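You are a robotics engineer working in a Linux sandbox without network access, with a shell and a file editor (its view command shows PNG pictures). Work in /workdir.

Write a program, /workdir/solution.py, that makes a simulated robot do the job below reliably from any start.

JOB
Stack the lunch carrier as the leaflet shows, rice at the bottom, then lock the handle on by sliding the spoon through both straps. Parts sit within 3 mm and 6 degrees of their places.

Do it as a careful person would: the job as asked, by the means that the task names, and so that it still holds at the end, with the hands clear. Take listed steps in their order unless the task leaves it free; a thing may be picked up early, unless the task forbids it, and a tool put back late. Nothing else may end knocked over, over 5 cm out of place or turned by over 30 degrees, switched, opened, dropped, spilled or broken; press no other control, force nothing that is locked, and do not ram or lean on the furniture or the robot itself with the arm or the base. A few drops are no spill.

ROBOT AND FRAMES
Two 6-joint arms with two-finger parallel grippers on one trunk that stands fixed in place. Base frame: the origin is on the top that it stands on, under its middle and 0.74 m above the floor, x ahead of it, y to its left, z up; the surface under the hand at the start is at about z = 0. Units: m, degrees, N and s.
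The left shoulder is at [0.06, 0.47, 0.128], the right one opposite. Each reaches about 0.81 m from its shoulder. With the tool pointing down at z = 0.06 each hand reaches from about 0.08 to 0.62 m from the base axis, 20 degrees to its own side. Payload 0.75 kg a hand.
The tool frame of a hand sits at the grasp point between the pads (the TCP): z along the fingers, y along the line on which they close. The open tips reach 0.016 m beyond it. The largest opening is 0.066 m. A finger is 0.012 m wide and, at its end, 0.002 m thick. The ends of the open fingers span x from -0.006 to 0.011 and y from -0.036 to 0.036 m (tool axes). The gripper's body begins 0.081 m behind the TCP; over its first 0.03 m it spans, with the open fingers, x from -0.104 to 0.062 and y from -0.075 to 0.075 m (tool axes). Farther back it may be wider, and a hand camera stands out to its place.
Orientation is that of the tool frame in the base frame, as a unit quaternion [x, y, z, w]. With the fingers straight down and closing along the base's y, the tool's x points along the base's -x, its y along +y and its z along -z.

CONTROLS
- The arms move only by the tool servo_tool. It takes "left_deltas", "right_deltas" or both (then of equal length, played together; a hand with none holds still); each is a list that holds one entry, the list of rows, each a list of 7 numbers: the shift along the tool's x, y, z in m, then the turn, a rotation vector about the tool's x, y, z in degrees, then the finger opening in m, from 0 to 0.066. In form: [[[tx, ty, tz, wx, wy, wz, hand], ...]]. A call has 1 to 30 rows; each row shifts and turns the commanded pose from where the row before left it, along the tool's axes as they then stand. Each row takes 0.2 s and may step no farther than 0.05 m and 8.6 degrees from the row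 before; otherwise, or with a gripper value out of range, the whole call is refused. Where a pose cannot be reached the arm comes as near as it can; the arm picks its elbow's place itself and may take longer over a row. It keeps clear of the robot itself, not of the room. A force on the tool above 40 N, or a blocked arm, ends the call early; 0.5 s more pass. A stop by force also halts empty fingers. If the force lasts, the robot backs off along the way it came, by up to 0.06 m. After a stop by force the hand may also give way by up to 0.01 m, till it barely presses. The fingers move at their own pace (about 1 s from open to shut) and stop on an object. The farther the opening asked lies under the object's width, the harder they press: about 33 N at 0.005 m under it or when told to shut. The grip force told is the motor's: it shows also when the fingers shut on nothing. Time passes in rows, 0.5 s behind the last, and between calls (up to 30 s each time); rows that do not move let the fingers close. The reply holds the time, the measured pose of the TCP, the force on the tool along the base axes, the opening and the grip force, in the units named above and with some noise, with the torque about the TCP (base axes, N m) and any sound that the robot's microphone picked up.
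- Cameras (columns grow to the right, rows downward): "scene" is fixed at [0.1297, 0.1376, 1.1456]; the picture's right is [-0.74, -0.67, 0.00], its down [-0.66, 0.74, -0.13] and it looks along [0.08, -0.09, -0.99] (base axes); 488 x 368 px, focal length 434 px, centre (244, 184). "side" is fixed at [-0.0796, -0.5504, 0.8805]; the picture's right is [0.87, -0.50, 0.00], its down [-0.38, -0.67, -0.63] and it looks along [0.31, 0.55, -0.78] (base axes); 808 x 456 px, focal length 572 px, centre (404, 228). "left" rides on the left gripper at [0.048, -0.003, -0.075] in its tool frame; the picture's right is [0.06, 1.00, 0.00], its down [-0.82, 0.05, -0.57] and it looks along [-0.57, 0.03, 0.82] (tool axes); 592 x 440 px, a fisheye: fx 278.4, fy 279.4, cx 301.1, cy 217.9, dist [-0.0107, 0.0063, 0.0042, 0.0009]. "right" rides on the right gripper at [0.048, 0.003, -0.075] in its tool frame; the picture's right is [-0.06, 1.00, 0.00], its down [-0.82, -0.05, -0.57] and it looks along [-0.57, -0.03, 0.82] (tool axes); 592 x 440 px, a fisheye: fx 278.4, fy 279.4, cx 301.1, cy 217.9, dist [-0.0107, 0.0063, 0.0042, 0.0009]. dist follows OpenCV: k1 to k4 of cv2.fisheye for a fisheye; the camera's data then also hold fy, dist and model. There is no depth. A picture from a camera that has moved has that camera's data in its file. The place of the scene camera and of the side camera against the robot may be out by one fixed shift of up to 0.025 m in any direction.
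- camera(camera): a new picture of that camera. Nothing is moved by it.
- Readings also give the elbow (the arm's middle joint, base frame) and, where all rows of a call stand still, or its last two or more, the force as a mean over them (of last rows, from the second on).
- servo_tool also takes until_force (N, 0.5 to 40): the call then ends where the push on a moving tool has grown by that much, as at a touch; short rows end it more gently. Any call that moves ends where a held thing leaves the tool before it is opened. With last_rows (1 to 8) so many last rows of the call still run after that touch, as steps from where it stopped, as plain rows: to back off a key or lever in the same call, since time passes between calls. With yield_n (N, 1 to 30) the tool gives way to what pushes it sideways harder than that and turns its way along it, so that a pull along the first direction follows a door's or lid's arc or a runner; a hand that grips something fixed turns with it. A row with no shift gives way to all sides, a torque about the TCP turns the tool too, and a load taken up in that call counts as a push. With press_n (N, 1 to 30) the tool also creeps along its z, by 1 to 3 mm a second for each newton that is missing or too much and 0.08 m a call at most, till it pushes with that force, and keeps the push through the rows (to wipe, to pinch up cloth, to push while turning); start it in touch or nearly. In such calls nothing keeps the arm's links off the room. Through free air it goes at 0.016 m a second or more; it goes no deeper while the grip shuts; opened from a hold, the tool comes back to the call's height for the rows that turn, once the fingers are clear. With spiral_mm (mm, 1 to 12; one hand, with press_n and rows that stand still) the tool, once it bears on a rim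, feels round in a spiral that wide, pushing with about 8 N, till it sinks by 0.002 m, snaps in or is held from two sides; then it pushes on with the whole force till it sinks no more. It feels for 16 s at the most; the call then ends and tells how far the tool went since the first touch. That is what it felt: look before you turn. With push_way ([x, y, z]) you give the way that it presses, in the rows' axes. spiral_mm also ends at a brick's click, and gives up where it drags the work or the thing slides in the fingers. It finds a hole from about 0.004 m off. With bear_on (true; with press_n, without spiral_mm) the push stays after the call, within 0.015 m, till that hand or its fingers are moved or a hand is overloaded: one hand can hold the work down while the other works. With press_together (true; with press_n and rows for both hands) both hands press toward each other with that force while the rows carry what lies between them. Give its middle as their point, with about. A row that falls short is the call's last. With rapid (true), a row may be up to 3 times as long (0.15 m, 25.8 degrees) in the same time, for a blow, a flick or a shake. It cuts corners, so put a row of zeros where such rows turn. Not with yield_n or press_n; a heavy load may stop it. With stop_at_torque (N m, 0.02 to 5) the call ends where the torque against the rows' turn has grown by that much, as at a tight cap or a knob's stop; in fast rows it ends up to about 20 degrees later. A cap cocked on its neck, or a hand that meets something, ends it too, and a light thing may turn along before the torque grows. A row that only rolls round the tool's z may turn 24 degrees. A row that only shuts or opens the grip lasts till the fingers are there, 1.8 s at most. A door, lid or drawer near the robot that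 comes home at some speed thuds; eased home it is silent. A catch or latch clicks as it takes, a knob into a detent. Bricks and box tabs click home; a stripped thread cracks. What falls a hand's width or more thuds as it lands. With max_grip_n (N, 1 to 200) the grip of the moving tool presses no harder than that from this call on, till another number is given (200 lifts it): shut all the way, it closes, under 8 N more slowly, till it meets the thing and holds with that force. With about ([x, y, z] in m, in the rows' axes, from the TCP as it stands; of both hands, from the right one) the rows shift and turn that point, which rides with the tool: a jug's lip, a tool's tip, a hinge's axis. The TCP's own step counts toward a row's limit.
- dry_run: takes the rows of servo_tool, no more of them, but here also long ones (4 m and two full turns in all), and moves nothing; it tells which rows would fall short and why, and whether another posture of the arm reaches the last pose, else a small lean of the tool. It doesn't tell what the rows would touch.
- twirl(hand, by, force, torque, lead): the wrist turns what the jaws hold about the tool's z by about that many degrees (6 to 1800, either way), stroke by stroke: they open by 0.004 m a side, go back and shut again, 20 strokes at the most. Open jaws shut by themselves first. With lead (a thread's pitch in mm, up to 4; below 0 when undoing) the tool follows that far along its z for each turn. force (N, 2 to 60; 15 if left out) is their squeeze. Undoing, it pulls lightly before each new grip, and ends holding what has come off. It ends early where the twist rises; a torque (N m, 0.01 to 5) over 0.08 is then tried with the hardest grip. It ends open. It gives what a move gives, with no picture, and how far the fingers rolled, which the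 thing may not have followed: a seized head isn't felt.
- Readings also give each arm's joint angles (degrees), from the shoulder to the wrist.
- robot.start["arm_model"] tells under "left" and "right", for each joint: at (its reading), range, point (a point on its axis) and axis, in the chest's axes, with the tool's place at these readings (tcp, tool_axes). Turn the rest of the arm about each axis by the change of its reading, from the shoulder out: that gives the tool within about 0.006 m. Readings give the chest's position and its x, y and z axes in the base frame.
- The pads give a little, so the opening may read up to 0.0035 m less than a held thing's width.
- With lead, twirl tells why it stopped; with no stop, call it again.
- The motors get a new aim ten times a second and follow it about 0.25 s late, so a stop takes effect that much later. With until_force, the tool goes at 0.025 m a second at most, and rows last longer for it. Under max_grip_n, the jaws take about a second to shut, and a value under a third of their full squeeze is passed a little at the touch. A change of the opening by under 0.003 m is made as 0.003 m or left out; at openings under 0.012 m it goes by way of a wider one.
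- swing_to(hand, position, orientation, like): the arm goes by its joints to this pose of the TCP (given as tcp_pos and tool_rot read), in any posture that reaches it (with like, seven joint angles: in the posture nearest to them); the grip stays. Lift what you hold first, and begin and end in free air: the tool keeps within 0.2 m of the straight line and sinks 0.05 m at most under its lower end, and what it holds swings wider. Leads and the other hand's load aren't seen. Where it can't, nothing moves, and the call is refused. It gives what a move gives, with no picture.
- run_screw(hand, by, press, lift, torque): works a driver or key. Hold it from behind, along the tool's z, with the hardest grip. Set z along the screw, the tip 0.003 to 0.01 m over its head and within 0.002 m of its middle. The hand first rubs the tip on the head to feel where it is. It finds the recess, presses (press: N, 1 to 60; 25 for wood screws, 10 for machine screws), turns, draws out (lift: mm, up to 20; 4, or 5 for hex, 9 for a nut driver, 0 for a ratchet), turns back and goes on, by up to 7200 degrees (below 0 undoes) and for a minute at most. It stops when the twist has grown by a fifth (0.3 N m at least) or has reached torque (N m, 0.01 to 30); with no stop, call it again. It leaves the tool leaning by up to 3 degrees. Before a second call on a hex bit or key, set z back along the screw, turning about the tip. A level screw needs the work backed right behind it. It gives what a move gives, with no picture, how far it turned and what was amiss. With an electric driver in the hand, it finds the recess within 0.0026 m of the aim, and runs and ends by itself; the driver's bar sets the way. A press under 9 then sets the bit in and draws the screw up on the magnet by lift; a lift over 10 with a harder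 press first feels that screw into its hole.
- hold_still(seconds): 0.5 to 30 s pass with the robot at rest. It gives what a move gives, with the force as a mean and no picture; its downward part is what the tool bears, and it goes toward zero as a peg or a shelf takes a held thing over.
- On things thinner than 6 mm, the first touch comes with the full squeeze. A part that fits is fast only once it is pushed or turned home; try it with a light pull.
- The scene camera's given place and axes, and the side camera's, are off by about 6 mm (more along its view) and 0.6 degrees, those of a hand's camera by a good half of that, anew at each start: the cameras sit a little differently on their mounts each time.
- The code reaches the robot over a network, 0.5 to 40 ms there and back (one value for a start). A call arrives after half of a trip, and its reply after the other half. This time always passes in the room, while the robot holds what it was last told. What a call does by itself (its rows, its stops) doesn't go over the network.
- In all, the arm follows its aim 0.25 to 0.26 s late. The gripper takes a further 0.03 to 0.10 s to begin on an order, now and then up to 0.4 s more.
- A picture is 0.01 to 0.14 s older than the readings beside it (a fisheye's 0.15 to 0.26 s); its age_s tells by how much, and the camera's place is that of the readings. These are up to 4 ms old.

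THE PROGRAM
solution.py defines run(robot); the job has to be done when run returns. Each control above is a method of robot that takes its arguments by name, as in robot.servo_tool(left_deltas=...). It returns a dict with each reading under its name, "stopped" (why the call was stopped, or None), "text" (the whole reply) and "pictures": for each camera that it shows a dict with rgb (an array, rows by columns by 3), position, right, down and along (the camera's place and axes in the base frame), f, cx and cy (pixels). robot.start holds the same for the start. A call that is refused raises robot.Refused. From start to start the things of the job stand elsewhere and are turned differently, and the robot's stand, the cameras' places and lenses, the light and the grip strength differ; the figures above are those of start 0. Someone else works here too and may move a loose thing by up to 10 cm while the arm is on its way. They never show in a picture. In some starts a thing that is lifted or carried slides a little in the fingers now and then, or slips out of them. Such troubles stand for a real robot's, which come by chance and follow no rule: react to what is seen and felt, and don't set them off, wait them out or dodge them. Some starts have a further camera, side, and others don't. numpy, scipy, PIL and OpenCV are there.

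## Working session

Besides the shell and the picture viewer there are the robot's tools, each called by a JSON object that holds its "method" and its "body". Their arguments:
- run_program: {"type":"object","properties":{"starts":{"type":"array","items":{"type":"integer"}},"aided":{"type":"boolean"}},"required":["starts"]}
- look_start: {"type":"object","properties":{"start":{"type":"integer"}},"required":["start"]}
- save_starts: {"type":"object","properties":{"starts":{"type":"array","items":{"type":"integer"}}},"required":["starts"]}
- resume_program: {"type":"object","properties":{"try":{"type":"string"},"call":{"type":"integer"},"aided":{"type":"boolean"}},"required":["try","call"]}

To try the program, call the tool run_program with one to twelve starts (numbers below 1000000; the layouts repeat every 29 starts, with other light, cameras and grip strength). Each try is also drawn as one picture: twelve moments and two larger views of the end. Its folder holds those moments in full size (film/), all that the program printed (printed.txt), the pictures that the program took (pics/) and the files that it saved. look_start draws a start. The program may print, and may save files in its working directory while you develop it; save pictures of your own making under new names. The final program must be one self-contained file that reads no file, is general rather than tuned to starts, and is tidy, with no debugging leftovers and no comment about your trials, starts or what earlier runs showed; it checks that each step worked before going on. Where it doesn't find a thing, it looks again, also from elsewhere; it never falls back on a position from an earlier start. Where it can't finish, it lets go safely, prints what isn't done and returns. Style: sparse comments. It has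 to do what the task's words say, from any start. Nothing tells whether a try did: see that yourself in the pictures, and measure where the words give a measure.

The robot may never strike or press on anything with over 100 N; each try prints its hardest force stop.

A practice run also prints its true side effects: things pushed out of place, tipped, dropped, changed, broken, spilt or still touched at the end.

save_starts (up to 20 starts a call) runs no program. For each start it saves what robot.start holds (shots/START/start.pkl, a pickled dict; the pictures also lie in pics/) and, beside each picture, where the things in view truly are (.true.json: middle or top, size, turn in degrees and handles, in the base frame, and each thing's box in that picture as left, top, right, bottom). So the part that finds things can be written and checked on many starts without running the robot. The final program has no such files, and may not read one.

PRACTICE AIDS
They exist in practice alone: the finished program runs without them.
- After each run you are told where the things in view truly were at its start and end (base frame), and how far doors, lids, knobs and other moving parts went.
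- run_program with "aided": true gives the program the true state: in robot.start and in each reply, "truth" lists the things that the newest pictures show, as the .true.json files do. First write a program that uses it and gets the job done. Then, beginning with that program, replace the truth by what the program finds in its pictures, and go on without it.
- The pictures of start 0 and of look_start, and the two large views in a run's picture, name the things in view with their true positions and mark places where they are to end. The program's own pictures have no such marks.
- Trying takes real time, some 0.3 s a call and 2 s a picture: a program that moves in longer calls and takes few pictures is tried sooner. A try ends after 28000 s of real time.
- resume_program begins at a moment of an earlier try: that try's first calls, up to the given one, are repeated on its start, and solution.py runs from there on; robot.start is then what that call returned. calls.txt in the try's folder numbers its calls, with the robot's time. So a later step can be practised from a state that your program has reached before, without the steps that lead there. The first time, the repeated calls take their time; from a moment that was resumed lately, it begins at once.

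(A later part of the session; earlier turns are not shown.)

```bash
cd /workdir && wc -l src/*.py && cat src/a_geom.py src/b_shapes.py
```

```text
  107 src/a_geom.py
  157 src/b_shapes.py
  255 src/c_vision.py
   56 src/d_belief.py
  195 src/e_arm.py
  178 src/f_world.py
  100 src/g_finder.py
   86 src/h_scout.py
  337 src/i_job.py
 1471 total
from functools import cached_property
from itertools import combinations

import cv2
import numpy as np
from scipy.linalg import block_diag, eigh
from scipy.optimize import linear_sum_assignment
from scipy.sparse.csgraph import dijkstra
from scipy.spatial import ConvexHull
from scipy.spatial.transform import Rotation

DEG = np.pi / 180
EX, EY, EZ = np.eye(3)


def note(*a):
    pass


def unit(v):
    return v / (np.linalg.norm(v, axis=-1, keepdims=True) + 1e-12)


def spin(v):
    return Rotation.from_rotvec(v).as_matrix()


def rotvec(R):
    return Rotation.from_matrix(R).as_rotvec()


def pose(p=(0, 0, 0), R=None):
    T = np.eye(4)
    T[:3, 3] = p
    if R is not None:
        T[:3, :3] = R
    return T


def turned(axis, degrees):
    return pose(R=spin(axis * degrees * DEG))


def flat(x, y, z, yaw=0.0):
    return pose((x, y, z)) @ turned(EZ, yaw)


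def inv(T):
    return pose(-T[:3, :3].T @ T[:3, 3], T[:3, :3].T)


def carry(T, points):
    return np.asarray(points, float) @ T[:3, :3].T + T[:3, 3]


def raised(T, height):
    return pose(EZ * height) @ T


def backed(T, distance):
    return T @ pose(-EZ * distance)


def nudged(T, d):
    """T shifted by d[:3] and turned about its own origin by d[3:], both in the outer axes."""
    return pose(T[:3, 3] + d[:3], spin(d[3:]) @ T[:3, :3])


def gap(T, base):
    """The nudge that takes base to T."""
    return np.r_[T[:3, 3] - base[:3, 3], rotvec(T[:3, :3] @ base[:3, :3].T)]


def lever(arm):
    """Turns a nudge about one point into the same nudge about a point that lies arm away."""
    L = np.eye(6)
    L[:3, 3:] = np.cross(arm, np.eye(3))
    return L


def yaw_of(T):
    return np.arctan2(T[1, 0] - T[0, 1], T[0, 0] + T[1, 1]) / DEG


def tilt_of(T):
    return np.arccos(np.clip(T[2, 2], -1, 1)) / DEG


def levelled(T, z=0.0):
    return flat(T[0, 3], T[1, 3], z, yaw_of(T))


def wrap(degrees, period=360.0):
    return (degrees + period / 2) % period - period / 2


def heading(degrees):
    return np.array([np.cos(degrees * DEG), np.sin(degrees * DEG), 0.0])


def bearing(v):
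    return np.arctan2(v[1], v[0]) / DEG


def spread(shift_mm, turn_deg):
    """Standard deviations of a nudge."""
    return np.r_[np.ones(3) * shift_mm * 1e-3, np.ones(3) * turn_deg * DEG]


class Piece:
    """A convex solid, with the edges that a camera can see on it."""

    def __init__(self, points, weight=1.0, part=0):
        self.points, self.weight, self.part = np.asarray(points, float), weight, part
        hull = ConvexHull(self.points)
        self.planes = np.unique(hull.equations.round(6), axis=0)
        ends, faces = [], []
        for i, (corners, others) in enumerate(zip(hull.simplices, hull.neighbors)):
            for k, j in enumerate(others):
                if j > i and hull.equations[i, :3] @ hull.equations[j, :3] < 0.99999:
                    ends.append(self.points[np.delete(corners, k)])
                    faces.append(hull.equations[[i, j]])
        self.ends, self.faces = np.array(ends), np.array(faces)
        self.sharp = (self.faces[:, 0, :3] * self.faces[:, 1, :3]).sum(1) < 0.8

    def edges(self, eye):
        front = self.faces[..., :3] @ eye + self.faces[..., 3] > 0
        return self.ends[(front[:, 0] != front[:, 1]) | (front[:, 0] & self.sharp)]

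    def hides(self, points, eye, grow):
        here = points @ self.planes[:, :3].T + self.planes[:, 3] - grow
        rate = self.planes[:, :3] @ eye + self.planes[:, 3] - grow - here
        t = -here / np.where(np.abs(rate) < 1e-12, 1e-12, rate)
        enter = np.where(rate <= -1e-12, t, 0).max(1).clip(0)
        leave = np.where(rate > -1e-12, t, 1).min(1).clip(None, 1)
        return enter < leave

    def distance(self, points):
        return (points @ self.planes[:, :3].T + self.planes[:, 3]).max(-1)


class Shape:
    """Convex pieces, and lines drawn on them as (corners, outward normal, weight, part).

    level is the height of the outline that is searched for from above, period its symmetry in degrees.
    """

    def __init__(self, pieces, marks=(), level=0.0, period=180):
        self.pieces, self.marks = pieces, marks
        self.level, self.period = level, period
        self.parts = 1 + max(p.part for p in pieces)
        points = np.vstack([p.points for p in pieces])
        self.middle = (points.min(0) + points.max(0)) / 2
        self.radius = np.linalg.norm(points - self.middle, axis=1).max()

    @cached_property
    def balls(self):
        """Small balls (x, y, z, radius) strewn evenly over the edges."""
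        ends = np.vstack([p.ends for p in self.pieces])
        points = np.linspace(ends[:, 0], ends[:, 1], 12).reshape(-1, 3)
        away, chosen = np.linalg.norm(points - self.middle, axis=1) + 1, []
        while away.max() > 0.016:
            chosen.append(points[away.argmax()])
            away = np.minimum(away, np.linalg.norm(points - chosen[-1], axis=1))
        return np.c_[chosen, np.full(len(chosen), 0.003)]

    def outline(self, eye, step):
        """Rows of (point, tangent, weight, part) on the edges seen from eye, about step radians apart."""
        groups = [(p.edges(eye), p.weight, p.part, p) for p in self.pieces if p.weight > 0]
        groups += [(np.stack([c, np.roll(c, -1, 0)], 1), w, part, None) for c, n, w, part in self.marks if (eye - c[0]) @ n > 0]
        rows = [np.zeros((0, 8))]
        for ends, weight, part, own in groups:
            span = ends[:, 1] - ends[:, 0]
            seen = np.linalg.norm(unit(ends[:, 1] - eye) - unit(ends[:, 0] - eye), axis=1) / step
            count = np.ceil(seen).astype(int)
            k = np.repeat(np.arange(len(ends)), count)
            along = (np.arange(len(k)) - np.repeat(np.cumsum(count) - count, count) + 0.5) / count[k]
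            points = ends[k, 0] + span[k] * along[:, None]
            free = np.ones(len(k), bool)
            for other in self.pieces:
                if other is not own:
                    free &= ~other.hides(points, eye, 1e-4 if own else -2e-4)
            rows.append(np.c_[points, unit(span[k]), weight * seen[k] / count[k], np.full(len(k), part)][free])
        return np.vstack(rows)

    def hides(self, points, eye, grow):
        return np.any([p.hides(points, eye, grow) for p in self.pieces], axis=0)

    def distance(self, points):
        return np.min([p.distance(points) for p in self.pieces], axis=0)


def circle(r, z, n=64):
    a = np.arange(n) * 2 * np.pi / n
    return np.c_[r * np.cos(a), r * np.sin(a), np.full(n, z)]


def lathe(*rings, n=64):
    return np.vstack([circle(r, z, n) for r, z in rings])


def block(xs, ys, zs):
    return np.array([(x, y, z) for x in xs for y in ys for z in zs])


def rectangle(xs, ys, zs):
    return block(xs, ys, zs)[[0, 1, 3, 2]]


def mm(points):
    return np.asarray(points, float) / 1000


def pot_shape():
    return Shape([Piece(mm(lathe((54, 5.5), (54, 45)))), Piece(mm(lathe((49, 0), (50.5, 5.5))), 0.3)],
                 [(mm(circle(51.5, 45)), EZ, 1.0, 0)], level=0.045, period=0)


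def tier_shape():
    pot = pot_shape()
    lug = np.vstack([block((50, 64.2), (14.5, 17.7), (29.5, 40)), block((50, 64.2), [17.7], [26])])
    lugs = [Piece(mm(lug * (sx, sy, 1)), 2.0, 1) for sx in (-1, 1) for sy in (-1, 1)]
    return Shape(pot.pieces + lugs, pot.marks, level=0.045)


def frame_shape():
    pieces, marks = [Piece(mm(lathe((55.5, 0), (55.5, 8.5))))], [(mm(circle(50.5, 8.5)), EZ, 0.5, 0)]
    for part, side in ((1, -1), (2, 1)):
        xs = (side * 58.1, side * 60.5)
        tongue = np.vstack([block(xs, (-11, 11), (229, 243)), block(xs, (-7, 7), [248])])
        pieces += [Piece(mm(block(xs, (-13, 13), (0, 229))), 1.0, part), Piece(mm(tongue), 1.5, part)]
        for x, out in zip(xs, (-side, side)):
            marks.append((mm(rectangle([x], (-6.6, 6.6), (231.3, 237.5))), out * EX, 1.5, part))
    return Shape(pieces, marks, level=0.008)


def lid_shape():
    cover, knob = lathe((55.2, 5.7), (55.2, 6.1), (12, 9)), lathe((10.2, 9), (10.7, 22), n=32)
    return Shape([Piece(mm(cover)), Piece(mm(knob), 1.0, 1)], level=0.006, period=0)


def handle_shape():
    plate = np.vstack([block((-72, 72), (-17, 17), (3, 3.3)), block((-69, 69), (-20, 20), (3, 3.3))])
    bar = lathe((7, -27.4), (7, 27.4), n=24)[:, [0, 2, 1]] + (0, 0, 50)
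    slots = [(mm(rectangle((x - 2.7, x + 2.7), (-11.7, 11.7), [3.3])), EZ, 1.5, 0) for x in (-59.4, 59.4)]
    return Shape([Piece(mm(plate)), Piece(mm(bar), 1.0, 1)], slots, level=0.003)


def spoon_shape():
    stem = block((-85, 62), (-5.1, 5.1), (2.7, 3))
    tip = np.vstack([block((-95.2, -85), (-5.1, 5.1), (2.7, 3)), block([-100.8], (-2.2, 2.2), (2.7, 3))])
    bowl = lathe((0.5, -4), (1, 3.2), n=32) * (21.5, 14.2, 1) + (78.3, 0, 0)
    return Shape([Piece(mm(stem)), Piece(mm(bowl), 1.5, 1), Piece(mm(tip), 3.0, 2)], level=0.003, period=360)


def finger_shape(opening):
    wedge = np.vstack([block((-0.7, 9), (0, 2), [15]), [(18.8, 7.1, -38.4), (19.9, 24.8, -38), (-25.4, 6.9, -54), (-20, 24, -54)]])
    root = np.vstack([block([26.5], (6.7, 25.6), [-44.5]), block([29], (6.7, 25.6), [-56]), block((-27, 23), (7, 25.6), (-50, -76))])
    return Shape([Piece(mm(part * (1, side, 1)) + side * EY * opening / 2, weight)
                  for side in (-1, 1) for part, weight in ((wedge, 1.0), (root, 0.0))])


POT, TIER, FRAME, LID, HANDLE, SPOON = pot_shape(), tier_shape(), frame_shape(), lid_shape(), handle_shape(), spoon_shape()
BOARD = Shape([Piece(mm(block((-155, 155), (-135, 135), (0, 8))))], level=0.008)
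```

```bash
cd /workdir && cat src/i_job.py
```

```text
PAD = 0.004
STAND = np.array([0.28, 0.04])
STRAP_TOP, SHOULDER, PLATE_TOP = 0.248, 0.229, 0.2323
SEATS = {**{food: 0.004 + 0.04 * i for i, food in enumerate(FOODS)}, 'lid': 0.205, 'handle': SHOULDER}
MOVED = np.r_[0.012, 0.012, 0.002, 2 * DEG, 2 * DEG, 8 * DEG]
SLID = spread(3, 4)
SHOVED = np.r_[0.004, 0.004, 0.0005, 1 * DEG, 1 * DEG, 3 * DEG]
BUILT = spread(0.7, 0.5)


def pinch(point, closing, depth, lean=0.0, roll=0.0):
    """A grip on a point that lies depth beyond the TCP, closing along a bearing; lean turns it about that line, roll across it."""
    return pose(point) @ turned(EZ, closing - 90) @ DOWN @ turned(EY, lean) @ turned(EX, roll) @ pose((-PAD, 0, -depth))


def rim_grips(offsets):
    return [(abs(offset) / 10 + abs(lean) / 6, pinch(0.0528 * heading(side + offset) + 0.045 * EZ, side + offset + flip, 0.003, lean))
            for side in (90, 270) for offset in offsets for flip in (0, 180) for lean in (0, -10, 10)]


GRIPS = {
    TIER: rim_grips((0, -12, 12)),
    FRAME: [(abs(lean) / 10, pinch((x, 0, 0.226), closing, 0.0, lean))
            for x in (-0.0593, 0.0593) for closing in (0, 180) for lean in (0, -15, 15, -30, 30)],
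    LID: [(lean / 10, pinch((0, 0, 0.019), closing, 0.009, lean)) for closing in range(0, 360, 20) for lean in (15, 22, 29, 36)],
    HANDLE: [(abs(roll) / 10, pinch((0, 0, 0.05), closing, 0.002, 0, roll)) for closing in (0, 180) for roll in range(-42, 43, 6)],
    SPOON: [(abs(lean) / 10, pinch((0.0783, 0, 0.002), 270, 0.008, lean)) for lean in (0, -10, 10)]}
ANY_RIM_GRIPS = rim_grips((0, -20, 20, -40, 40))
OPENINGS = {TIER: 0.026, FRAME: 0.03, LID: 0.046, HANDLE: 0.044, SPOON: 0.048}
WIDTHS = {TIER: (0.0015, 0.007), FRAME: (0.001, 0.007), LID: (0.016, 0.026), HANDLE: (0.009, 0.018), SPOON: (0.022, 0.031)}


class Handler(Scout):
    """Takes things up and sets them down."""

    def merit(self, arm, tools, ignore, opening):
        """How comfortably an arm takes each row of tool poses; below zero it cannot."""
        q = arm.joints(np.array(tools))
        merit = np.minimum(leeway(q).min(1) - 1, 10)
        for i in np.flatnonzero(merit > 0):
            merit[i] = min(merit[i], 1000 * self.room(arm, q[i], ignore, opening).min())
        return merit

    def choose(self, arm, thing, T, grips, courses, ignore=()):
        """The best grip on a thing at T, and the course (poses of the thing) that it allows; or None."""
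        standoff = 0.062 if thing.shape is FRAME else 0.08
        ignore, opening = (thing, *ignore), OPENINGS[thing.shape]
        picks = self.merit(arm, [[T @ G, backed(T @ G, standoff), raised(T @ G, standoff)] for _, G in grips], ignore, opening)
        options = []
        for (cost, G), pick in zip(grips, picks):
            if pick > 0:
                for course, place in zip(courses, self.merit(arm, [[P @ G for P in course] for course in courses], ignore, opening)):
                    if place > 0:
                        options.append((min(pick, place) + 0.2 * (pick + place) - cost, G, course))
        return max(options, key=lambda option: option[0])[1:] if options else None

    def spots(self, thing, margin):
        """Level poses where a thing can stand free, wholly on the table or on a board."""
        points = block(np.arange(0.12, 0.44, 0.01), np.arange(-0.36, 0.5, 0.01), [0.01])
        footprint = 0.058
        free = np.min([np.linalg.norm(points - p * (1, 1, 0), axis=1) - r
                       for p, r in ((EZ, 0.08), (self.left.shoulder, 0.14), (self.right.shoulder, 0.14))], 0) > footprint
        rests = np.zeros(len(points))
        for other in self.things:
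            local = carry(inv(levelled(other.pose())), points)
            if other.shape is BOARD:
                beyond = np.abs(local[:, :2]) - other.shape.pieces[0].points[:, :2].max(0)
                inside = beyond.max(1) < -footprint
                free &= inside | (np.linalg.norm(beyond.clip(0), axis=1) > footprint + 0.004)
                rests[inside] = BOARD.level
            elif other is not thing:
                free &= np.linalg.norm(local[:, None, :2] - other.shape.balls[:, :2], axis=2).min(1) > footprint + margin
        return np.c_[points[:, :2], rests][free]

    def stays(self, arm, thing):
        """Whether a new picture shows a thing where it was."""
        fit = self.see(self.picture(arm), thing, slack=MOVED)
        return fit is not None and not fit.jumped

    def close_in(self, arm, thing, grip):
        """Brings the open fingers round a thing in stages; gives up where it has moved."""
        stages = (0.062 if thing.shape is FRAME else 0.08, 0.04 if thing.shape is FRAME else 0.03, 0.0)
        self.travel(arm, backed(thing.pose() @ grip, stages[0]))
        for before, distance in zip(stages, stages[1:]):
            if not self.stays(arm, thing):
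                return False
            arm.grip(OPENINGS[thing.shape])
            if distance == 0:
                arm.settle(backed(thing.pose() @ grip, before - 0.005), 0.0015, tries=2)
            arm.glide(backed(thing.pose() @ grip, distance))
        arm.settle(thing.pose() @ grip, tries=2)
        return True

    def take(self, arm, thing, plan):
        """Grips a thing as plan() says, and returns the course that goes with the grip."""
        for _ in range(4):
            chosen = plan()
            if chosen is None:
                return None
            grip, course = chosen
            note('take', thing.name, arm.side, 'q', (arm.joints(thing.pose() @ grip) / DEG).round())
            arm.grip(OPEN)
            if self.close_in(arm, thing, grip):
                arm.grip(0.0)
                note('gripped', arm.opening)
                low, high = WIDTHS[thing.shape]
                if low < arm.opening < high:
                    arm.held, arm.pivot = thing, carry(grip, (PAD, 0, 0.006))
                    thing.put(arm.tool, thing.pose(), BUILT)
                    thing.loosen(SLID, arm.pivot)
                    return course
                arm.grip(OPENINGS[thing.shape])
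                arm.glide(backed(arm.tool.pose(), 0.035))
            self.find_again(arm, thing)
        raise Trouble(f'the {thing.name} cannot be gripped')

    def check_load(self, arm, view):
        """Measures how the held thing sits in the fingers."""
        arm.held.loosen(spread(0.2, 0.3), arm.pivot)
        return self.see(view, arm.held, slack=SLID, about=arm.pivot)

    def lift(self, arm):
        arm.glide(raised(arm.tool.pose(), 0.05))
        self.check_load(arm, self.picture(arm))

    def let_go(self, arm, parent, T, sigma):
        thing, arm.held = arm.held, None
        arm.grip(OPENINGS[thing.shape])
        thing.put(parent, T, sigma)
        arm.glide(backed(arm.tool.pose(), 0.055 if thing.shape is FRAME else 0.032))

    def set_down(self, arm, T):
        thing = arm.held
        self.travel(arm, arm.holding(raised(T, 0.03)))
        self.check_load(arm, self.picture(arm))
        arm.glide(arm.holding(raised(T, 0.008)))
        arm.glide(arm.holding(raised(T, -0.002)), 0.004, free=False)
        self.let_go(arm, None, T, np.minimum(LYING, SHOVED))
        self.see(self.picture(arm), thing)


class Job(Handler):
    """The steps of the leaflet."""

    @property
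    def frame(self):
        return self.named('frame')

    def axis(self):
        """The frame's level pose, with its x along the straps away from the right shoulder."""
        F = levelled(self.frame.pose())
        return F if F[:3, 0] @ (F[:3, 3] - self.right.shoulder) > 0 else F @ turned(EZ, 180)

    def courses(self, thing, turns=(0, 180)):
        """The ways down between the straps: from above them to the thing's seat."""
        return [[self.axis() @ flat(0, 0, z, yaw) for z in (STRAP_TOP + 0.008, SEATS[thing.name])] for yaw in turns]

    def stand_frame(self):
        """Sets the frame where both arms reach it, with its straps in line with the right arm."""
        arm, frame = self.left, self.frame

        def plan():
            spots, now = self.spots(frame, 0.014), levelled(frame.pose())
            cost = np.linalg.norm((spots[:, :2] - STAND) * (0.6, 1), axis=1) + 10 * spots[:, 2]
            for spot in spots[np.argsort(cost)[:12]]:
                turn = wrap(bearing(spot - self.right.shoulder) - yaw_of(now), 180)
                ends = [np.r_[spot - now[:3, 3], 0, 0, by * DEG] for by in (turn, turn - 180 * np.sign(turn))]
                for end in ends:
                    chosen = self.choose(arm, frame, now, GRIPS[FRAME], [[raised(nudged(now, t * end), 0.012) for t in np.linspace(0, 1, 30)] + [raised(nudged(now, end), 0.055)]])
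                    if chosen and np.abs(np.diff(arm.joints(np.array(chosen[1]) @ chosen[0]), axis=0)).max() < 30 * DEG:
                        return chosen[0], chosen[1][:-1]

        self.park(self.right)
        self.vantage(arm, *self.frame_points(), (0.16, 0.3), (10, 60), upward=0)
        self.see(self.picture(arm), frame, slack=MOVED)
        course = self.take(arm, frame, plan)
        if course is None:
            raise Trouble('the frame has no place to stand')
        arm.glide(arm.holding(course[0]), 0.005)
        arm.play(arm.joints(np.array(course) @ inv(frame.local)))
        arm.glide(arm.holding(raised(course[-1], -0.014)), 0.004, free=False)
        self.let_go(arm, None, levelled(course[-1]), STANDING * (0.2, 0.2, 1, 1, 1, 0.3))
        arm.grip(OPEN)
        self.see(self.picture(arm), frame)
        self.vantage(arm, *self.frame_points(), (0.16, 0.3), (10, 60), upward=0)
        self.see(self.picture(arm), frame)

    def frame_points(self):
        points = carry(self.frame.pose(), FRAME.balls[:, :3])
        return points, np.ones(len(points))

    def park(self, arm):
        outward = heading(-25 if arm is self.left else 25)
        self.travel(arm, pointing(arm.shoulder * (1, 1, 0) + 0.3 * outward + 0.22 * EZ, bearing(outward)))

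    def relay(self, thing, arm, courses):
        """Has a thing set down where the arm can take it along one of the courses."""
        for helper in (self.other(arm), arm):
            def plan():
                spots = self.spots(thing, 0.03)
                reach = np.max([np.linalg.norm(spots[:, :2] - a.shoulder[:2], axis=1) for a in (arm, helper)], 0)
                for spot in spots[np.argsort(np.maximum(reach, 0.36) + self.rng.uniform(0, 0.01, len(spots)))[:15]]:
                    places = [flat(*spot, bearing(spot - arm.shoulder) + 90 + yaw) for yaw in (0, 180, 30, 210, -30, 150)]
                    places = [P for P in places if self.choose(arm, thing, P, GRIPS[thing.shape], courses, self.carrier())]
                    grips = ANY_RIM_GRIPS if thing.shape is TIER else GRIPS[thing.shape]
                    chosen = places and self.choose(helper, thing, thing.pose(), grips, [[raised(P, 0.04), P] for P in places])
                    if chosen:
                        return chosen

            self.park(self.other(helper))
            course = self.take(helper, thing, plan)
            if course:
                self.lift(helper)
                self.set_down(helper, course[-1])
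                self.park(helper)
                return
        raise Trouble(f'the {thing.name} is out of reach')

    def carrier(self):
        return [self.frame] + sorted((t for t in self.things if t.parent is self.frame), key=lambda t: t.local[2, 3])

    def fetch(self, arm, thing, courses):
        """Takes a thing up so that it can go along one of courses(); returns its turn against the frame's axis."""
        for _ in range(3):
            course = self.take(arm, thing, lambda: self.choose(arm, thing, thing.pose(), GRIPS[thing.shape], courses(), self.carrier()))
            if course:
                self.lift(arm)
                return yaw_of(inv(self.axis()) @ course[-1])
            self.relay(thing, arm, courses())
        raise Trouble(f'the {thing.name} is out of reach')

    def watch(self, arm):
        """Looks at the frame and the load with both hands."""
        for looker in (self.other(arm), arm):
            view = self.picture(looker)
            self.see(view, self.frame, slack=SHOVED)
            for part in self.carrier()[1:][-1:]:
                self.see(view, part)
            self.check_load(arm, view)
        note('rel', arm.held, self.frame)

    def post(self, arm, places, points, distances, leans, towards):
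        """Sets the other hand where it sees points and is out of the arm's way to places."""
        looker = self.other(arm)
        keep_off = list(arm.balls(arm.joints(np.array([arm.holding(P) for P in places]))))
        self.vantage(looker, points, np.ones(len(points)), distances, leans, towards, 0, keep_off)
        self.see(self.picture(looker), self.frame, slack=MOVED)

    def seat(self, arm, thing, turn, heights):
        """Lowers the held thing between the straps, by way of heights where it is looked at and set right."""
        def at(z):
            return arm.holding(self.axis() @ flat(0, 0, z, turn))

        self.travel(arm, at(heights[0]))
        for z, lower in zip(heights, (*heights[1:], SEATS[thing.name] - 0.003)):
            for _ in range(3):
                self.watch(arm)
                miss = gap(at(z), arm.tool.pose())
                if np.linalg.norm(miss[:2]) < 0.001 and np.linalg.norm(miss[3:]) < 1 * DEG:
                    break
                arm.settle(at(z), 0.0005)
            arm.glide(at(lower), 0.008 if z - lower > 0.03 else 0.003, free=lower in heights)
        self.watch(arm)
        self.let_go(arm, self.frame, self.axis() @ flat(0, 0, SEATS[thing.name], turn), 2 * BUILT)
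        self.see(self.picture(self.other(arm)), thing, slack=SLID)
        note('rel', thing, self.frame)

    def stack(self, food):
        arm, tier = self.left, self.named(food)
        turn = self.fetch(arm, tier, lambda: self.courses(tier))
        course, toward = self.courses(tier, [turn])[0], yaw_of(self.axis())
        if food in ('rice', 'sambar'):
            self.post(arm, course, self.frame_points()[0], (0.18, 0.28), (45, 75), (toward + 30, toward + 75))
        bottom = SEATS[food] + 0.012
        self.seat(arm, tier, turn, [z for z in (STRAP_TOP + 0.008, STRAP_TOP - 0.022) if z > bottom] + [bottom])

    def watch_top(self, places):
        top, toward = carry(self.axis(), mm(block((-70, -59, 0, 59, 70), (-15, 15), (230, 245)))), yaw_of(self.axis())
        self.post(self.right, places, top, (0.09, 0.15), (30, 55), (toward - 115, toward - 65))

    def cover(self):
        lid = self.named('lid')
        turn = self.fetch(self.right, lid, lambda: self.courses(lid, range(0, 360, 20)))
        self.watch_top(self.courses(lid, [turn])[0])
        self.seat(self.right, lid, turn, (STRAP_TOP + 0.008, SEATS['lid'] + 0.01))

    def fit_handle(self):
        handle = self.named('handle')
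        turn = self.fetch(self.right, handle, lambda: self.courses(handle))
        self.watch_top(self.courses(handle, [turn])[0])
        self.seat(self.right, handle, turn, (STRAP_TOP + 0.01, STRAP_TOP + 0.004, STRAP_TOP - 0.008))

    def spoon_at(self, tip, above=0.0, dip=0.0):
        """The spoon with its tip that far along the straps' line and that far above the handle's plate."""
        return self.axis() @ flat(tip, 0, PLATE_TOP + above, 180) @ turned(EY, -dip) @ pose(EX * 0.1008)

    def lock(self):
        arm, spoon = self.right, self.named('spoon')

        def courses():
            return [[self.spoon_at(tip, 0.004) for tip in (-0.1, 0.0, 0.078)]]

        self.fetch(arm, spoon, courses)
        self.watch_top(courses()[0])
        self.travel(arm, arm.holding(self.spoon_at(-0.1, 0.008)))
        stages = ((-0.1, 0.008, 0.0), (-0.08, 0.006, 1.0), (-0.066, 0.003, 1.0), (-0.066, 0.0, 1.0), (-0.048, 0.0, 0.7), (0.0, 0.0, 0.5),
                  (0.048, 0.0, 0.4), (0.068, 0.0, 0.3), (0.078, 0.0, 0.0))
        for stage in stages:
            arm.glide(arm.holding(self.spoon_at(*stage)), 0.004)
            self.watch(arm)
            arm.settle(arm.holding(self.spoon_at(*stage)), 0.0005, 0.004)
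        self.watch(arm)
        self.let_go(arm, self.frame, self.spoon_at(0.078), 2 * BUILT)
        self.see(self.picture(self.left), spoon, slack=SLID)
        note('rel', spoon, self.frame)

    def do(self):
        self.survey()
        note('surveyed')
        self.stand_frame()
        for food in FOODS:
            self.stack(food)
        self.park(self.left)
        self.cover()
        self.fit_handle()
        self.lock()
        for arm in self.arms:
            self.park(arm)
        self.see(self.picture(self.left), self.frame)
        self.picture(self.right)
        note('rel', self.named('spoon'), self.frame)


def run(robot):
    Job(robot).do()
```

```bash
cd /workdir && cat src/d_belief.py src/e_arm.py
```

```text
class Belief:
    """One Kalman filter over the arms' errors, the cameras' mounts and the poses of all things."""

    def __init__(self):
        self.P = np.zeros((0, 0))
        self.members = []

    def join(self, member, sigma):
        self.P = block_diag(self.P, np.diag(sigma ** 2))
        self.members.append(member)
        return slice(len(self.P) - len(sigma), len(self.P))

    def loosen(self, block, sigma, keep=1.0):
        self.P[block] *= keep
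        self.P[:, block] *= keep
        self.P[block, block] += np.diag(sigma ** 2)

    def update(self, H, information, pull):
        gain = self.P @ H.T @ np.linalg.inv(np.eye(6) + information @ H @ self.P @ H.T)
        self.P -= gain @ information @ H @ self.P
        self.P = (self.P + self.P.T) / 2
        step = gain @ pull
        for member in self.members:
            member.correct(step[member.block])


class Node:
    """A pose that rides on a parent, or stands in the base frame."""

    def __init__(self, belief, parent, local, sigma, shape=None, name=''):
        self.belief, self.parent, self.local, self.shape, self.name = belief, parent, local, shape, name
        self.block = belief.join(self, sigma)

    def pose(self):
        return self.parent.pose() @ self.local if self.parent else self.local

    def slopes(self, point):
        """How the filter's entries nudge this pose, about a point."""
        H = self.parent.slopes(point) if self.parent else np.zeros((6, len(self.belief.P)))
        R = self.parent.pose()[:3, :3] if self.parent else np.eye(3)
        H[:, self.block] = lever(point - self.pose()[:3, 3]) @ block_diag(R, R)
        return H

    def correct(self, step):
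        self.local = nudged(self.local, step)

    def put(self, parent, T, sigma):
        self.parent, self.local = parent, inv(parent.pose()) @ T if parent else T
        self.belief.loosen(self.block, sigma, keep=0.0)

    def loosen(self, sigma, about=None):
        """Allows for a nudge that was not seen, about the node's origin or a point in its own frame."""
        L = np.eye(6) if about is None else lever(-self.local[:3, :3] @ about)
        self.belief.P[self.block, self.block] += L @ np.diag(sigma ** 2) @ L.T


class Trouble(Exception):
    pass


DOWN = pose(R=np.diag([-1.0, 1.0, -1.0]))
FLANGE = pose((0.1997, 0, 0)) @ turned(EY, -90) @ DOWN
UPPER_ARM, FOREARM = np.array([0.06, 0, 0.3]), 0.3
AXES = (2, 1, 1, 0, 1, 0)
LOWEST = np.array([-100, -29, 29, -100, 12, -166]) * DEG
HIGHEST = np.array([100, 66, 165, 100, 122, 166]) * DEG
SAG = np.array([0, 0.75, 0, 0, 0.1, 0]) * DEG
FRICTION = np.array([0.18, 0.55, 0.35, 0.2, 0.25, 0.2]) * DEG
WOBBLE = spread(0.8, 0.3)
OPEN = 0.066


def hinge(axis, angles):
    T = np.tile(np.eye(4), (*np.shape(angles), 1, 1))
    i, j = (axis + 1) % 3, (axis + 2) % 3
    T[..., i, i] = T[..., j, j] = np.cos(angles)
    T[..., j, i], T[..., i, j] = np.sin(angles), -np.sin(angles)
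    return T


def links(shoulder, q):
    """The frames of the six joints and of the tool, for one posture or many."""
    before = (pose(shoulder), np.eye(4), pose(UPPER_ARM) @ turned(EY, -90), np.eye(4), pose(EX * FOREARM), np.eye(4))
    T, frames = np.eye(4), []
    for j, (axis, step) in enumerate(zip(AXES, before)):
        T = T @ step @ hinge(axis, q[..., j])
        frames.append(T)
    return frames + [T @ FLANGE]


def posture(shoulder, T):
    """The joint angles for one tool pose or many; out of reach the arm is taken as stretched."""
    hand = T @ inv(FLANGE)
    x, y, z = np.moveaxis(hand[..., :3, 3] - shoulder, -1, 0)
    a, b, d = np.linalg.norm(UPPER_ARM), FOREARM, np.sqrt(x * x + y * y + z * z)
    bent = np.arctan2(UPPER_ARM[0], UPPER_ARM[2])
    waist = np.arctan2(y, x)
    upper = np.arctan2(np.hypot(x, y), z) - np.arccos(np.clip((a * a + d * d - b * b) / (2 * a * d), -1, 1)) - bent
    elbow = np.pi - np.arccos(np.clip((a * a + b * b - d * d) / (2 * a * b), -1, 1)) + bent
    M = hinge(1, np.pi / 2 - upper - elbow) @ hinge(2, -waist) @ hand
    return np.stack([waist, upper, elbow, np.arctan2(M[..., 1, 0], -M[..., 2, 0]), np.arccos(M[..., 0, 0].clip(-1, 1)),
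                     np.arctan2(M[..., 0, 1], M[..., 0, 2])], -1)


def leeway(q):
    """Degrees that the nearest joint has left."""
    return np.minimum(q - LOWEST, HIGHEST - q).min(-1) / DEG


def eased(count):
    return (1 - np.cos(np.pi * np.arange(1, count + 1) / count)) / 2


def hand_balls(opening):
    """Balls (x, y, z, radius) round the gripper; the first four are its fingers' ends."""
    half = opening * 500
    finger = [(4, half + 1, 10, 6), (2, half + 5, -8, 12), (8, half + 12, -32, 15), (-10, half + 12, -38, 16),
              (10, half + 16, -60, 21), (-10, half + 16, -62, 20), (-3, 53, -96, 26), (-3, 20, -98, 29)]
    body = [(48, 0, -82, 19), (-78, 0, -100, 30), (-45, 0, -122, 30), (0, 0, -135, 36), (0, 0, -170, 36)]
    return mm([(x, side * y, z, r) for x, y, z, r in finger for side in (-1, 1)] + body)


def moved(T, balls):
    centres = balls[:, :3] @ np.swapaxes(T[..., :3, :3], -1, -2) + T[..., None, :3, 3]
    return np.concatenate([centres, np.broadcast_to(balls[:, 3:], (*centres.shape[:-1], 1))], -1)


class Arm:
    """One arm: its readings, its errors as the filter knows them, and its motions in true poses."""

    def __init__(self, world, side):
        self.world, self.side, self.belief = world, side, world.belief
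        start = world.robot.start
        self.shoulder = np.add(start['chest position'], start['arm_model'][side]['point'][1])
        self.errors = np.zeros(9)
        self.block = self.belief.join(self, np.r_[np.array([1.5, 0.7, 0.7, 3.5, 0.9, 2.0]) * DEG, 0.003, 0.003, 0.002])
        self.tool = Node(self.belief, self, np.eye(4), WOBBLE)
        self.q = None
        self.read(start)
        self.command, self.asked = self.reading, None
        self.lag = {1: SAG - FRICTION, -1: SAG + FRICTION}
        self.blank = View(start['pictures'][side])
        self.blank.clear[self.blank.silhouette(finger_shape(OPEN), self.reading, 10)] = 0
        self.mount = inv(self.reading) @ self.blank.T
        self.camera = Node(self.belief, self.tool, self.mount, np.r_[0.004, 0.003, 0.005, np.full(3, 0.4 * DEG)])
        self.fingers = Node(self.belief, self.tool, np.eye(4), np.zeros(6), name='fingers')
        self.held = None

    def read(self, reply):
        self.opening, self.squeeze = reply[self.side + '_opening'], reply[self.side + '_finger_force']
        self.stands_at(pose(reply[self.side + '_tcp_pos'], Rotation.from_quat(reply[self.side + '_tool_rot']).as_matrix()))

    def stands_at(self, reading):
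        q = posture(self.shoulder, reading)
        if self.q is not None:
            keep = np.exp(-np.linalg.norm(q - self.q) / (50 * DEG))
            self.tool.local = nudged(np.eye(4), keep * gap(self.tool.local, np.eye(4)))
            self.belief.loosen(self.tool.block, WOBBLE * np.sqrt(1 - keep ** 2), keep)
        self.reading, self.q = reading, q
        self.correct(0)

    def correct(self, step):
        self.errors = self.errors + step
        self.frames = self.true_links(self.q)

    def true_links(self, q):
        return links(self.shoulder + self.errors[6:], q + self.errors[:6])

    def pose(self):
        return self.frames[-1]

    def slopes(self, point):
        H = np.zeros((6, len(self.belief.P)))
        own = H[:, self.block]
        for j, (axis, T) in enumerate(zip(AXES, self.frames)):
            own[:, j] = np.r_[np.cross(T[:3, axis], point - T[:3, 3]), T[:3, axis]]
        own[:3, 6:] = np.eye(3)
        return H

    def joints(self, T):
        return posture(self.shoulder + self.errors[6:], T @ inv(self.tool.local)) - self.errors[:6]

    def balls(self, q, opening=None):
        frames = self.true_links(q)
        forearm = mm([(x, 0, 0, 36) for x in range(0, 301, 50)])
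        upper = mm([(0, 0, z, 45) for z in (0, 80, 160, 240)])
        hand = hand_balls(self.opening if opening is None else opening)
        return np.concatenate([moved(frames[-1] @ self.tool.local, hand), moved(frames[2], forearm), moved(frames[1], upper)], -2)

    def servo(self, rows, **options):
        for i in range(0, len(rows), 30):
            reply = self.world.robot.servo_tool(**{self.side + '_deltas': [rows[i:i + 30]]}, **options)
            for arm in self.world.arms:
                arm.read(reply)
            if reply['stopped']:
                self.command = self.reading
                raise Trouble(f'the {self.side} arm {reply["stopped"]}')

    def play(self, path, free=True, **options):
        """Goes through postures, one a row, with each joint's aim led by as much as it trails."""
        lag = self.q - posture(self.shoulder, self.command)
        way, anchor, rows = np.zeros(6), self.q, []
        for q in path:
            goes = np.abs(q - anchor) > 0.035 * DEG
            way, anchor = np.where(goes, np.sign(q - anchor), way), np.where(goes, q, anchor)
            aim = links(self.shoulder, anchor - np.select([way > 0, way < 0], [self.lag[1], self.lag[-1]], lag))[-1]
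            step = inv(self.command) @ aim
            turn = rotvec(step[:3, :3])
            count = int(max(np.linalg.norm(step[:3, 3]) / 0.048, np.linalg.norm(turn) / (8.3 * DEG))) + 1
            for k in range(count):
                shift = spin(-turn * k / count) @ step[:3, 3] / count
                rows.append([*map(float, shift), *map(float, turn / count / DEG), self.asked])
            self.command = aim
        before = self.q
        self.servo(rows + [[0.0] * 6 + [self.asked]], **options)
        note('move', self, before, path, way, free)
        if free:
            lag = self.q - posture(self.shoulder, self.command)
            for sign in (1, -1):
                usual = SAG - sign * FRICTION
                self.lag[sign] = np.where(way == sign, lag.clip(usual - 0.9 * DEG, usual + 0.9 * DEG), self.lag[sign])

    def line(self, start, goal, pace):
        d = gap(goal, start)
        count = int(1.6 * max(np.linalg.norm(d[:3]) / pace, np.linalg.norm(d[3:]) / (300 * pace * DEG))) + 2
        return self.joints(scatter(start, eased(count)[:, None] * d))

    def glide(self, goal, pace=0.012, **options):
        """Takes the tool straight to a pose, by pace metres a row at most."""
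        path = self.line(self.tool.pose(), goal, pace)
        if leeway(path[-1]) < min(-4, leeway(self.q)):
            raise Trouble(f'a pose is out of the {self.side} arm\'s reach')
        self.play(path, **options)

    def settle(self, goal, within=0.0007, pace=0.012, tries=4):
        for _ in range(tries):
            miss = gap(goal, self.tool.pose())
            if np.linalg.norm(miss[:3]) < within and np.linalg.norm(miss[3:]) < 8 * within:
                return
            self.glide(goal, pace)

    def grip(self, opening, **options):
        if opening != self.asked:
            self.asked = float(opening)
            self.servo([[0.0] * 6 + [self.asked]] * 2, **options)

    def holding(self, T):
        """The tool pose that puts the held thing at T."""
        return T @ inv(self.held.local)
```

```bash
cd /workdir && cat src/f_world.py
```

```text
POLE = mm([(0, 0, 25, 58)] + [(-0.45 * z, 0, z, 36) for z in range(70, 500, 45)])
LEAFLET_SIDE = Shape([Piece(mm(np.vstack([block((500, 800), (-210, 370), [0]), block((630, 800), (-210, 370), [270])])))])
FIT_ERROR = np.diag(spread(0.35, 0.25) ** 2)


class World:
    """The arms and the things, with the means to look at them and to move among them."""

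    def __init__(self, robot):
        self.robot, self.belief, self.rng = robot, Belief(), np.random.default_rng(0)
        self.things, self.floor = [], 0.0
        self.arms = self.left, self.right = Arm(self, 'left'), Arm(self, 'right')

    def other(self, arm):
        return self.right if arm is self.left else self.left

    def add(self, name, shape, T, sigma):
        self.things.append(Node(self.belief, None, T, sigma, shape, name))
        return self.things[-1]

    def named(self, name):
        return next((t for t in self.things if t.name == name), None)

    def picture(self, arm):
        view = View(self.robot.camera(camera=arm.side)['pictures'][arm.side])
        arm.stands_at(view.T @ inv(arm.mount))
        view.arm, view.reading = arm, arm.reading
        view.balls = self.other(arm).balls(self.other(arm).q)[2:]
        arm.fingers.shape = finger_shape(arm.opening)
        if arm.asked == OPEN:
            self.see(view, arm.fingers)
        view.T = arm.camera.pose()
        view.clear[view.silhouette(arm.fingers.shape, arm.tool.pose(), 4)] = 0
        view.maps = {}
        return view

    def screen(self, view, thing):
        view.screens = [(t.shape, t.pose()) for t in self.things if t is not thing and t.shape is not BOARD]

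    def compare(self, view, thing):
        """A thing's best fit in a picture, with the slopes and the covariance of its pose against the camera."""
        T, camera = thing.pose(), view.arm.camera
        view.T = camera.pose()
        self.screen(view, thing)
        H = thing.slopes(T[:3, 3]) - camera.slopes(T[:3, 3])
        about = lever(-T[:3, :3] @ thing.shape.middle)
        covariance = H @ self.belief.P @ H.T + about @ FIT_ERROR @ about.T
        return locate(view, thing.shape, T, covariance), H, covariance

    def see(self, view, thing, need=0.3, slack=None, about=None):
        """Fits a thing in a picture and tells the filter; with slack the thing may have moved. Returns the fit, or None."""
        fit, H, covariance = self.compare(view, thing)
        fit.jumped = False
        if slack is not None and fit.extent >= 25:
            steady = self.belief.P.copy()
            thing.loosen(slack, about)
            loose = self.compare(view, thing)
            if loose[0].extent >= 25 and loose[0].share > max(need, 1.12 * fit.share + 0.02):
                fit, H, covariance = loose
                fit.jumped = True
            else:
                self.belief.P = steady
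        note('see', view, thing, fit)
        if fit.extent < 25 or fit.share < need:
            return None
        about = lever(thing.pose()[:3, 3] - fit.centre)
        damp = np.linalg.inv(np.eye(6) + fit.information @ about @ FIT_ERROR @ about.T)
        pull = (fit.information + np.linalg.inv(covariance)) @ fit.shift
        self.belief.update(H, damp @ fit.information, damp @ pull)
        return fit

    def room(self, arm, q, ignore=(), opening=None, keep_off=()):
        """How near the arm and its load come to anything, for many postures."""
        balls = arm.balls(q, opening)[:, :-4]
        if arm.held:
            load = moved(arm.true_links(q)[-1] @ arm.tool.local @ arm.held.local, arm.held.shape.balls)
            balls = np.concatenate([balls, load], 1)
        points, radii = balls[..., :3], balls[..., 3]
        nearest = points[..., 2] - self.floor
        others = np.vstack([POLE, self.other(arm).balls(self.other(arm).q), *keep_off])
        nearest = np.minimum(nearest, (np.linalg.norm(points[..., None, :] - others[:, :3], axis=-1) - others[:, 3]).min(-1) - 0.015)
        nearest = np.minimum(nearest, LEAFLET_SIDE.distance(points) + 0.02)
        for thing in self.things:
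            if thing is not arm.held and thing not in ignore and thing.shape is not BOARD:
                local = carry(inv(thing.pose()), points)
                near = np.linalg.norm(local - thing.shape.middle, axis=-1) < thing.shape.radius + 0.08
                if near.any():
                    nearest[near] = np.minimum(nearest[near], thing.shape.distance(local[near]))
        return (nearest - radii).min(1)

    def travel(self, arm, goal):
        path = Route(self, arm, goal).postures(0.025 if arm.held else 0.04)
        if path is None:
            raise Trouble(f'the {arm.side} arm has no free way')
        arm.play(path)


class Route:
    """A free way to a pose, in arcs about the shoulder that keep a load level."""

    def __init__(self, world, arm, goal):
        self.world, self.arm = world, arm
        self.upright = pose(R=(arm.held.local if arm.held else inv(DOWN))[:3, :3])
        self.ends = a, b = np.array([self.coordinates(arm.tool.pose()), self.coordinates(goal)])
        q = np.array([arm.q, arm.joints(goal)])
        roll = q[1, 5] - q[0, 5]
        b[6] = a[6] - roll + wrap(b[6] - a[6] + roll, 2 * np.pi)
        self.rooms, self.spare = world.room(arm, q) - 0.002, min(0, leeway(q).min() - 1)

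    def coordinates(self, T):
        """Bearing, radius and height, then lean and twist."""
        d, level = T[:3, 3] - self.arm.shoulder * (1, 1, 0), T @ self.upright
        waist, yaw = np.arctan2(d[1], d[0]), yaw_of(level) * DEG
        lean = rotvec((hinge(2, -waist) @ level @ hinge(2, waist - yaw))[:3, :3])
        return np.r_[waist, np.hypot(d[0], d[1]), d[2], lean, yaw - waist]

    def joints(self, c):
        T = np.tile(np.eye(4), (len(c), 1, 1))
        T[:, :3, :3], T[:, 0, 3], T[:, 2, 3] = spin(c[:, 3:6]), c[:, 1], c[:, 2]
        return self.arm.joints(pose(self.arm.shoulder * (1, 1, 0)) @ hinge(2, c[:, 0]) @ T @ hinge(2, c[:, 6]) @ inv(self.upright))

    @staticmethod
    def length(c, d):
        return np.linalg.norm((c - d) * (0.4, 1, 1, 0.12, 0.12, 0.12, 0.06), axis=-1)

    def tolls(self, c):
        """What a metre costs at each place: more near things, and without limit where the arm cannot be."""
        q = self.joints(c)
        room = self.world.room(self.arm, q)
        least = np.minimum(0.012, (self.rooms + 0.02 * self.length(c[:, None], self.ends)).min(1))
        return np.where((leeway(q) >= self.spare) & (room >= least), 1 + (np.maximum(0, 0.03 - room) / 0.008) ** 2, np.inf)

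    def cost(self, c, d):
        places = np.linspace(c, d, int(self.length(c, d) / 0.008) + 3)
        smooth = np.abs(np.diff(self.joints(places), axis=0)).max() < 25 * DEG
        return (self.length(c, d) + 0.02) * self.tolls(places).mean() if smooth else np.inf

    def search(self, count):
        rng, (a, b) = self.world.rng, self.ends
        places = between(a, b, rng.uniform(-0.6, 1.6, count).clip(0, 1))
        places[:, 3:6] *= rng.uniform(0, 3, (count, 1)).clip(0, 1)
        places[:, :3] += rng.normal(0, (0.15, 0.04, 0.05), (count, 3)) * (rng.random((count, 3)) < 0.5)
        places[:, 1:3] = np.where(rng.random((count, 2)) < 0.5, places[:, 1:3], rng.uniform((0.22, 0.09), (0.46, 0.36), (count, 2)))
        places = np.vstack([a, b, places[self.tolls(places) < 2.5]])
        lengths = self.length(places[:, None], places) + 0.02
        costs, known = lengths.copy(), np.eye(len(places), dtype=bool)
        for _ in range(count):
            way = shortest(costs * (1 + lengths / 0.1))
            legs = [(i, j) for i, j in zip(way, way[1:]) if not known[i, j]]
            for i, j in legs or combinations(way, 2):
                costs[i, j] = costs[j, i] = self.cost(places[i], places[j])
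                known[i, j] = known[j, i] = True
            if not legs:
                return places[shortest(np.where(known, costs, np.inf))]
        return []

    def postures(self, pace):
        """One posture a row, coming to rest at each corner; None where no way is found."""
        way = self.ends if self.cost(*self.ends) < 1.3 * self.length(*self.ends) + 0.05 else []
        for count in (200, 600):
            way = way if len(way) else self.search(count)
        legs = [between(c, d, eased(int(1.57 * max(self.length(c, d), 0.2 * np.abs(c - d)[3:].max()) / pace) + 2)) for c, d in zip(way, way[1:])]
        return self.joints(np.vstack(legs)) if legs else None


def between(a, b, t):
    return a + t[:, None] * (b - a)


def shortest(costs):
    """The nodes on the cheapest way from node 0 to node 1."""
    total, before = dijkstra(costs, indices=1, return_predecessors=True)
    way = [0] if np.isfinite(total[0]) else []
    while way and way[-1] != 1:
        way.append(before[way[-1]])
    return way
```

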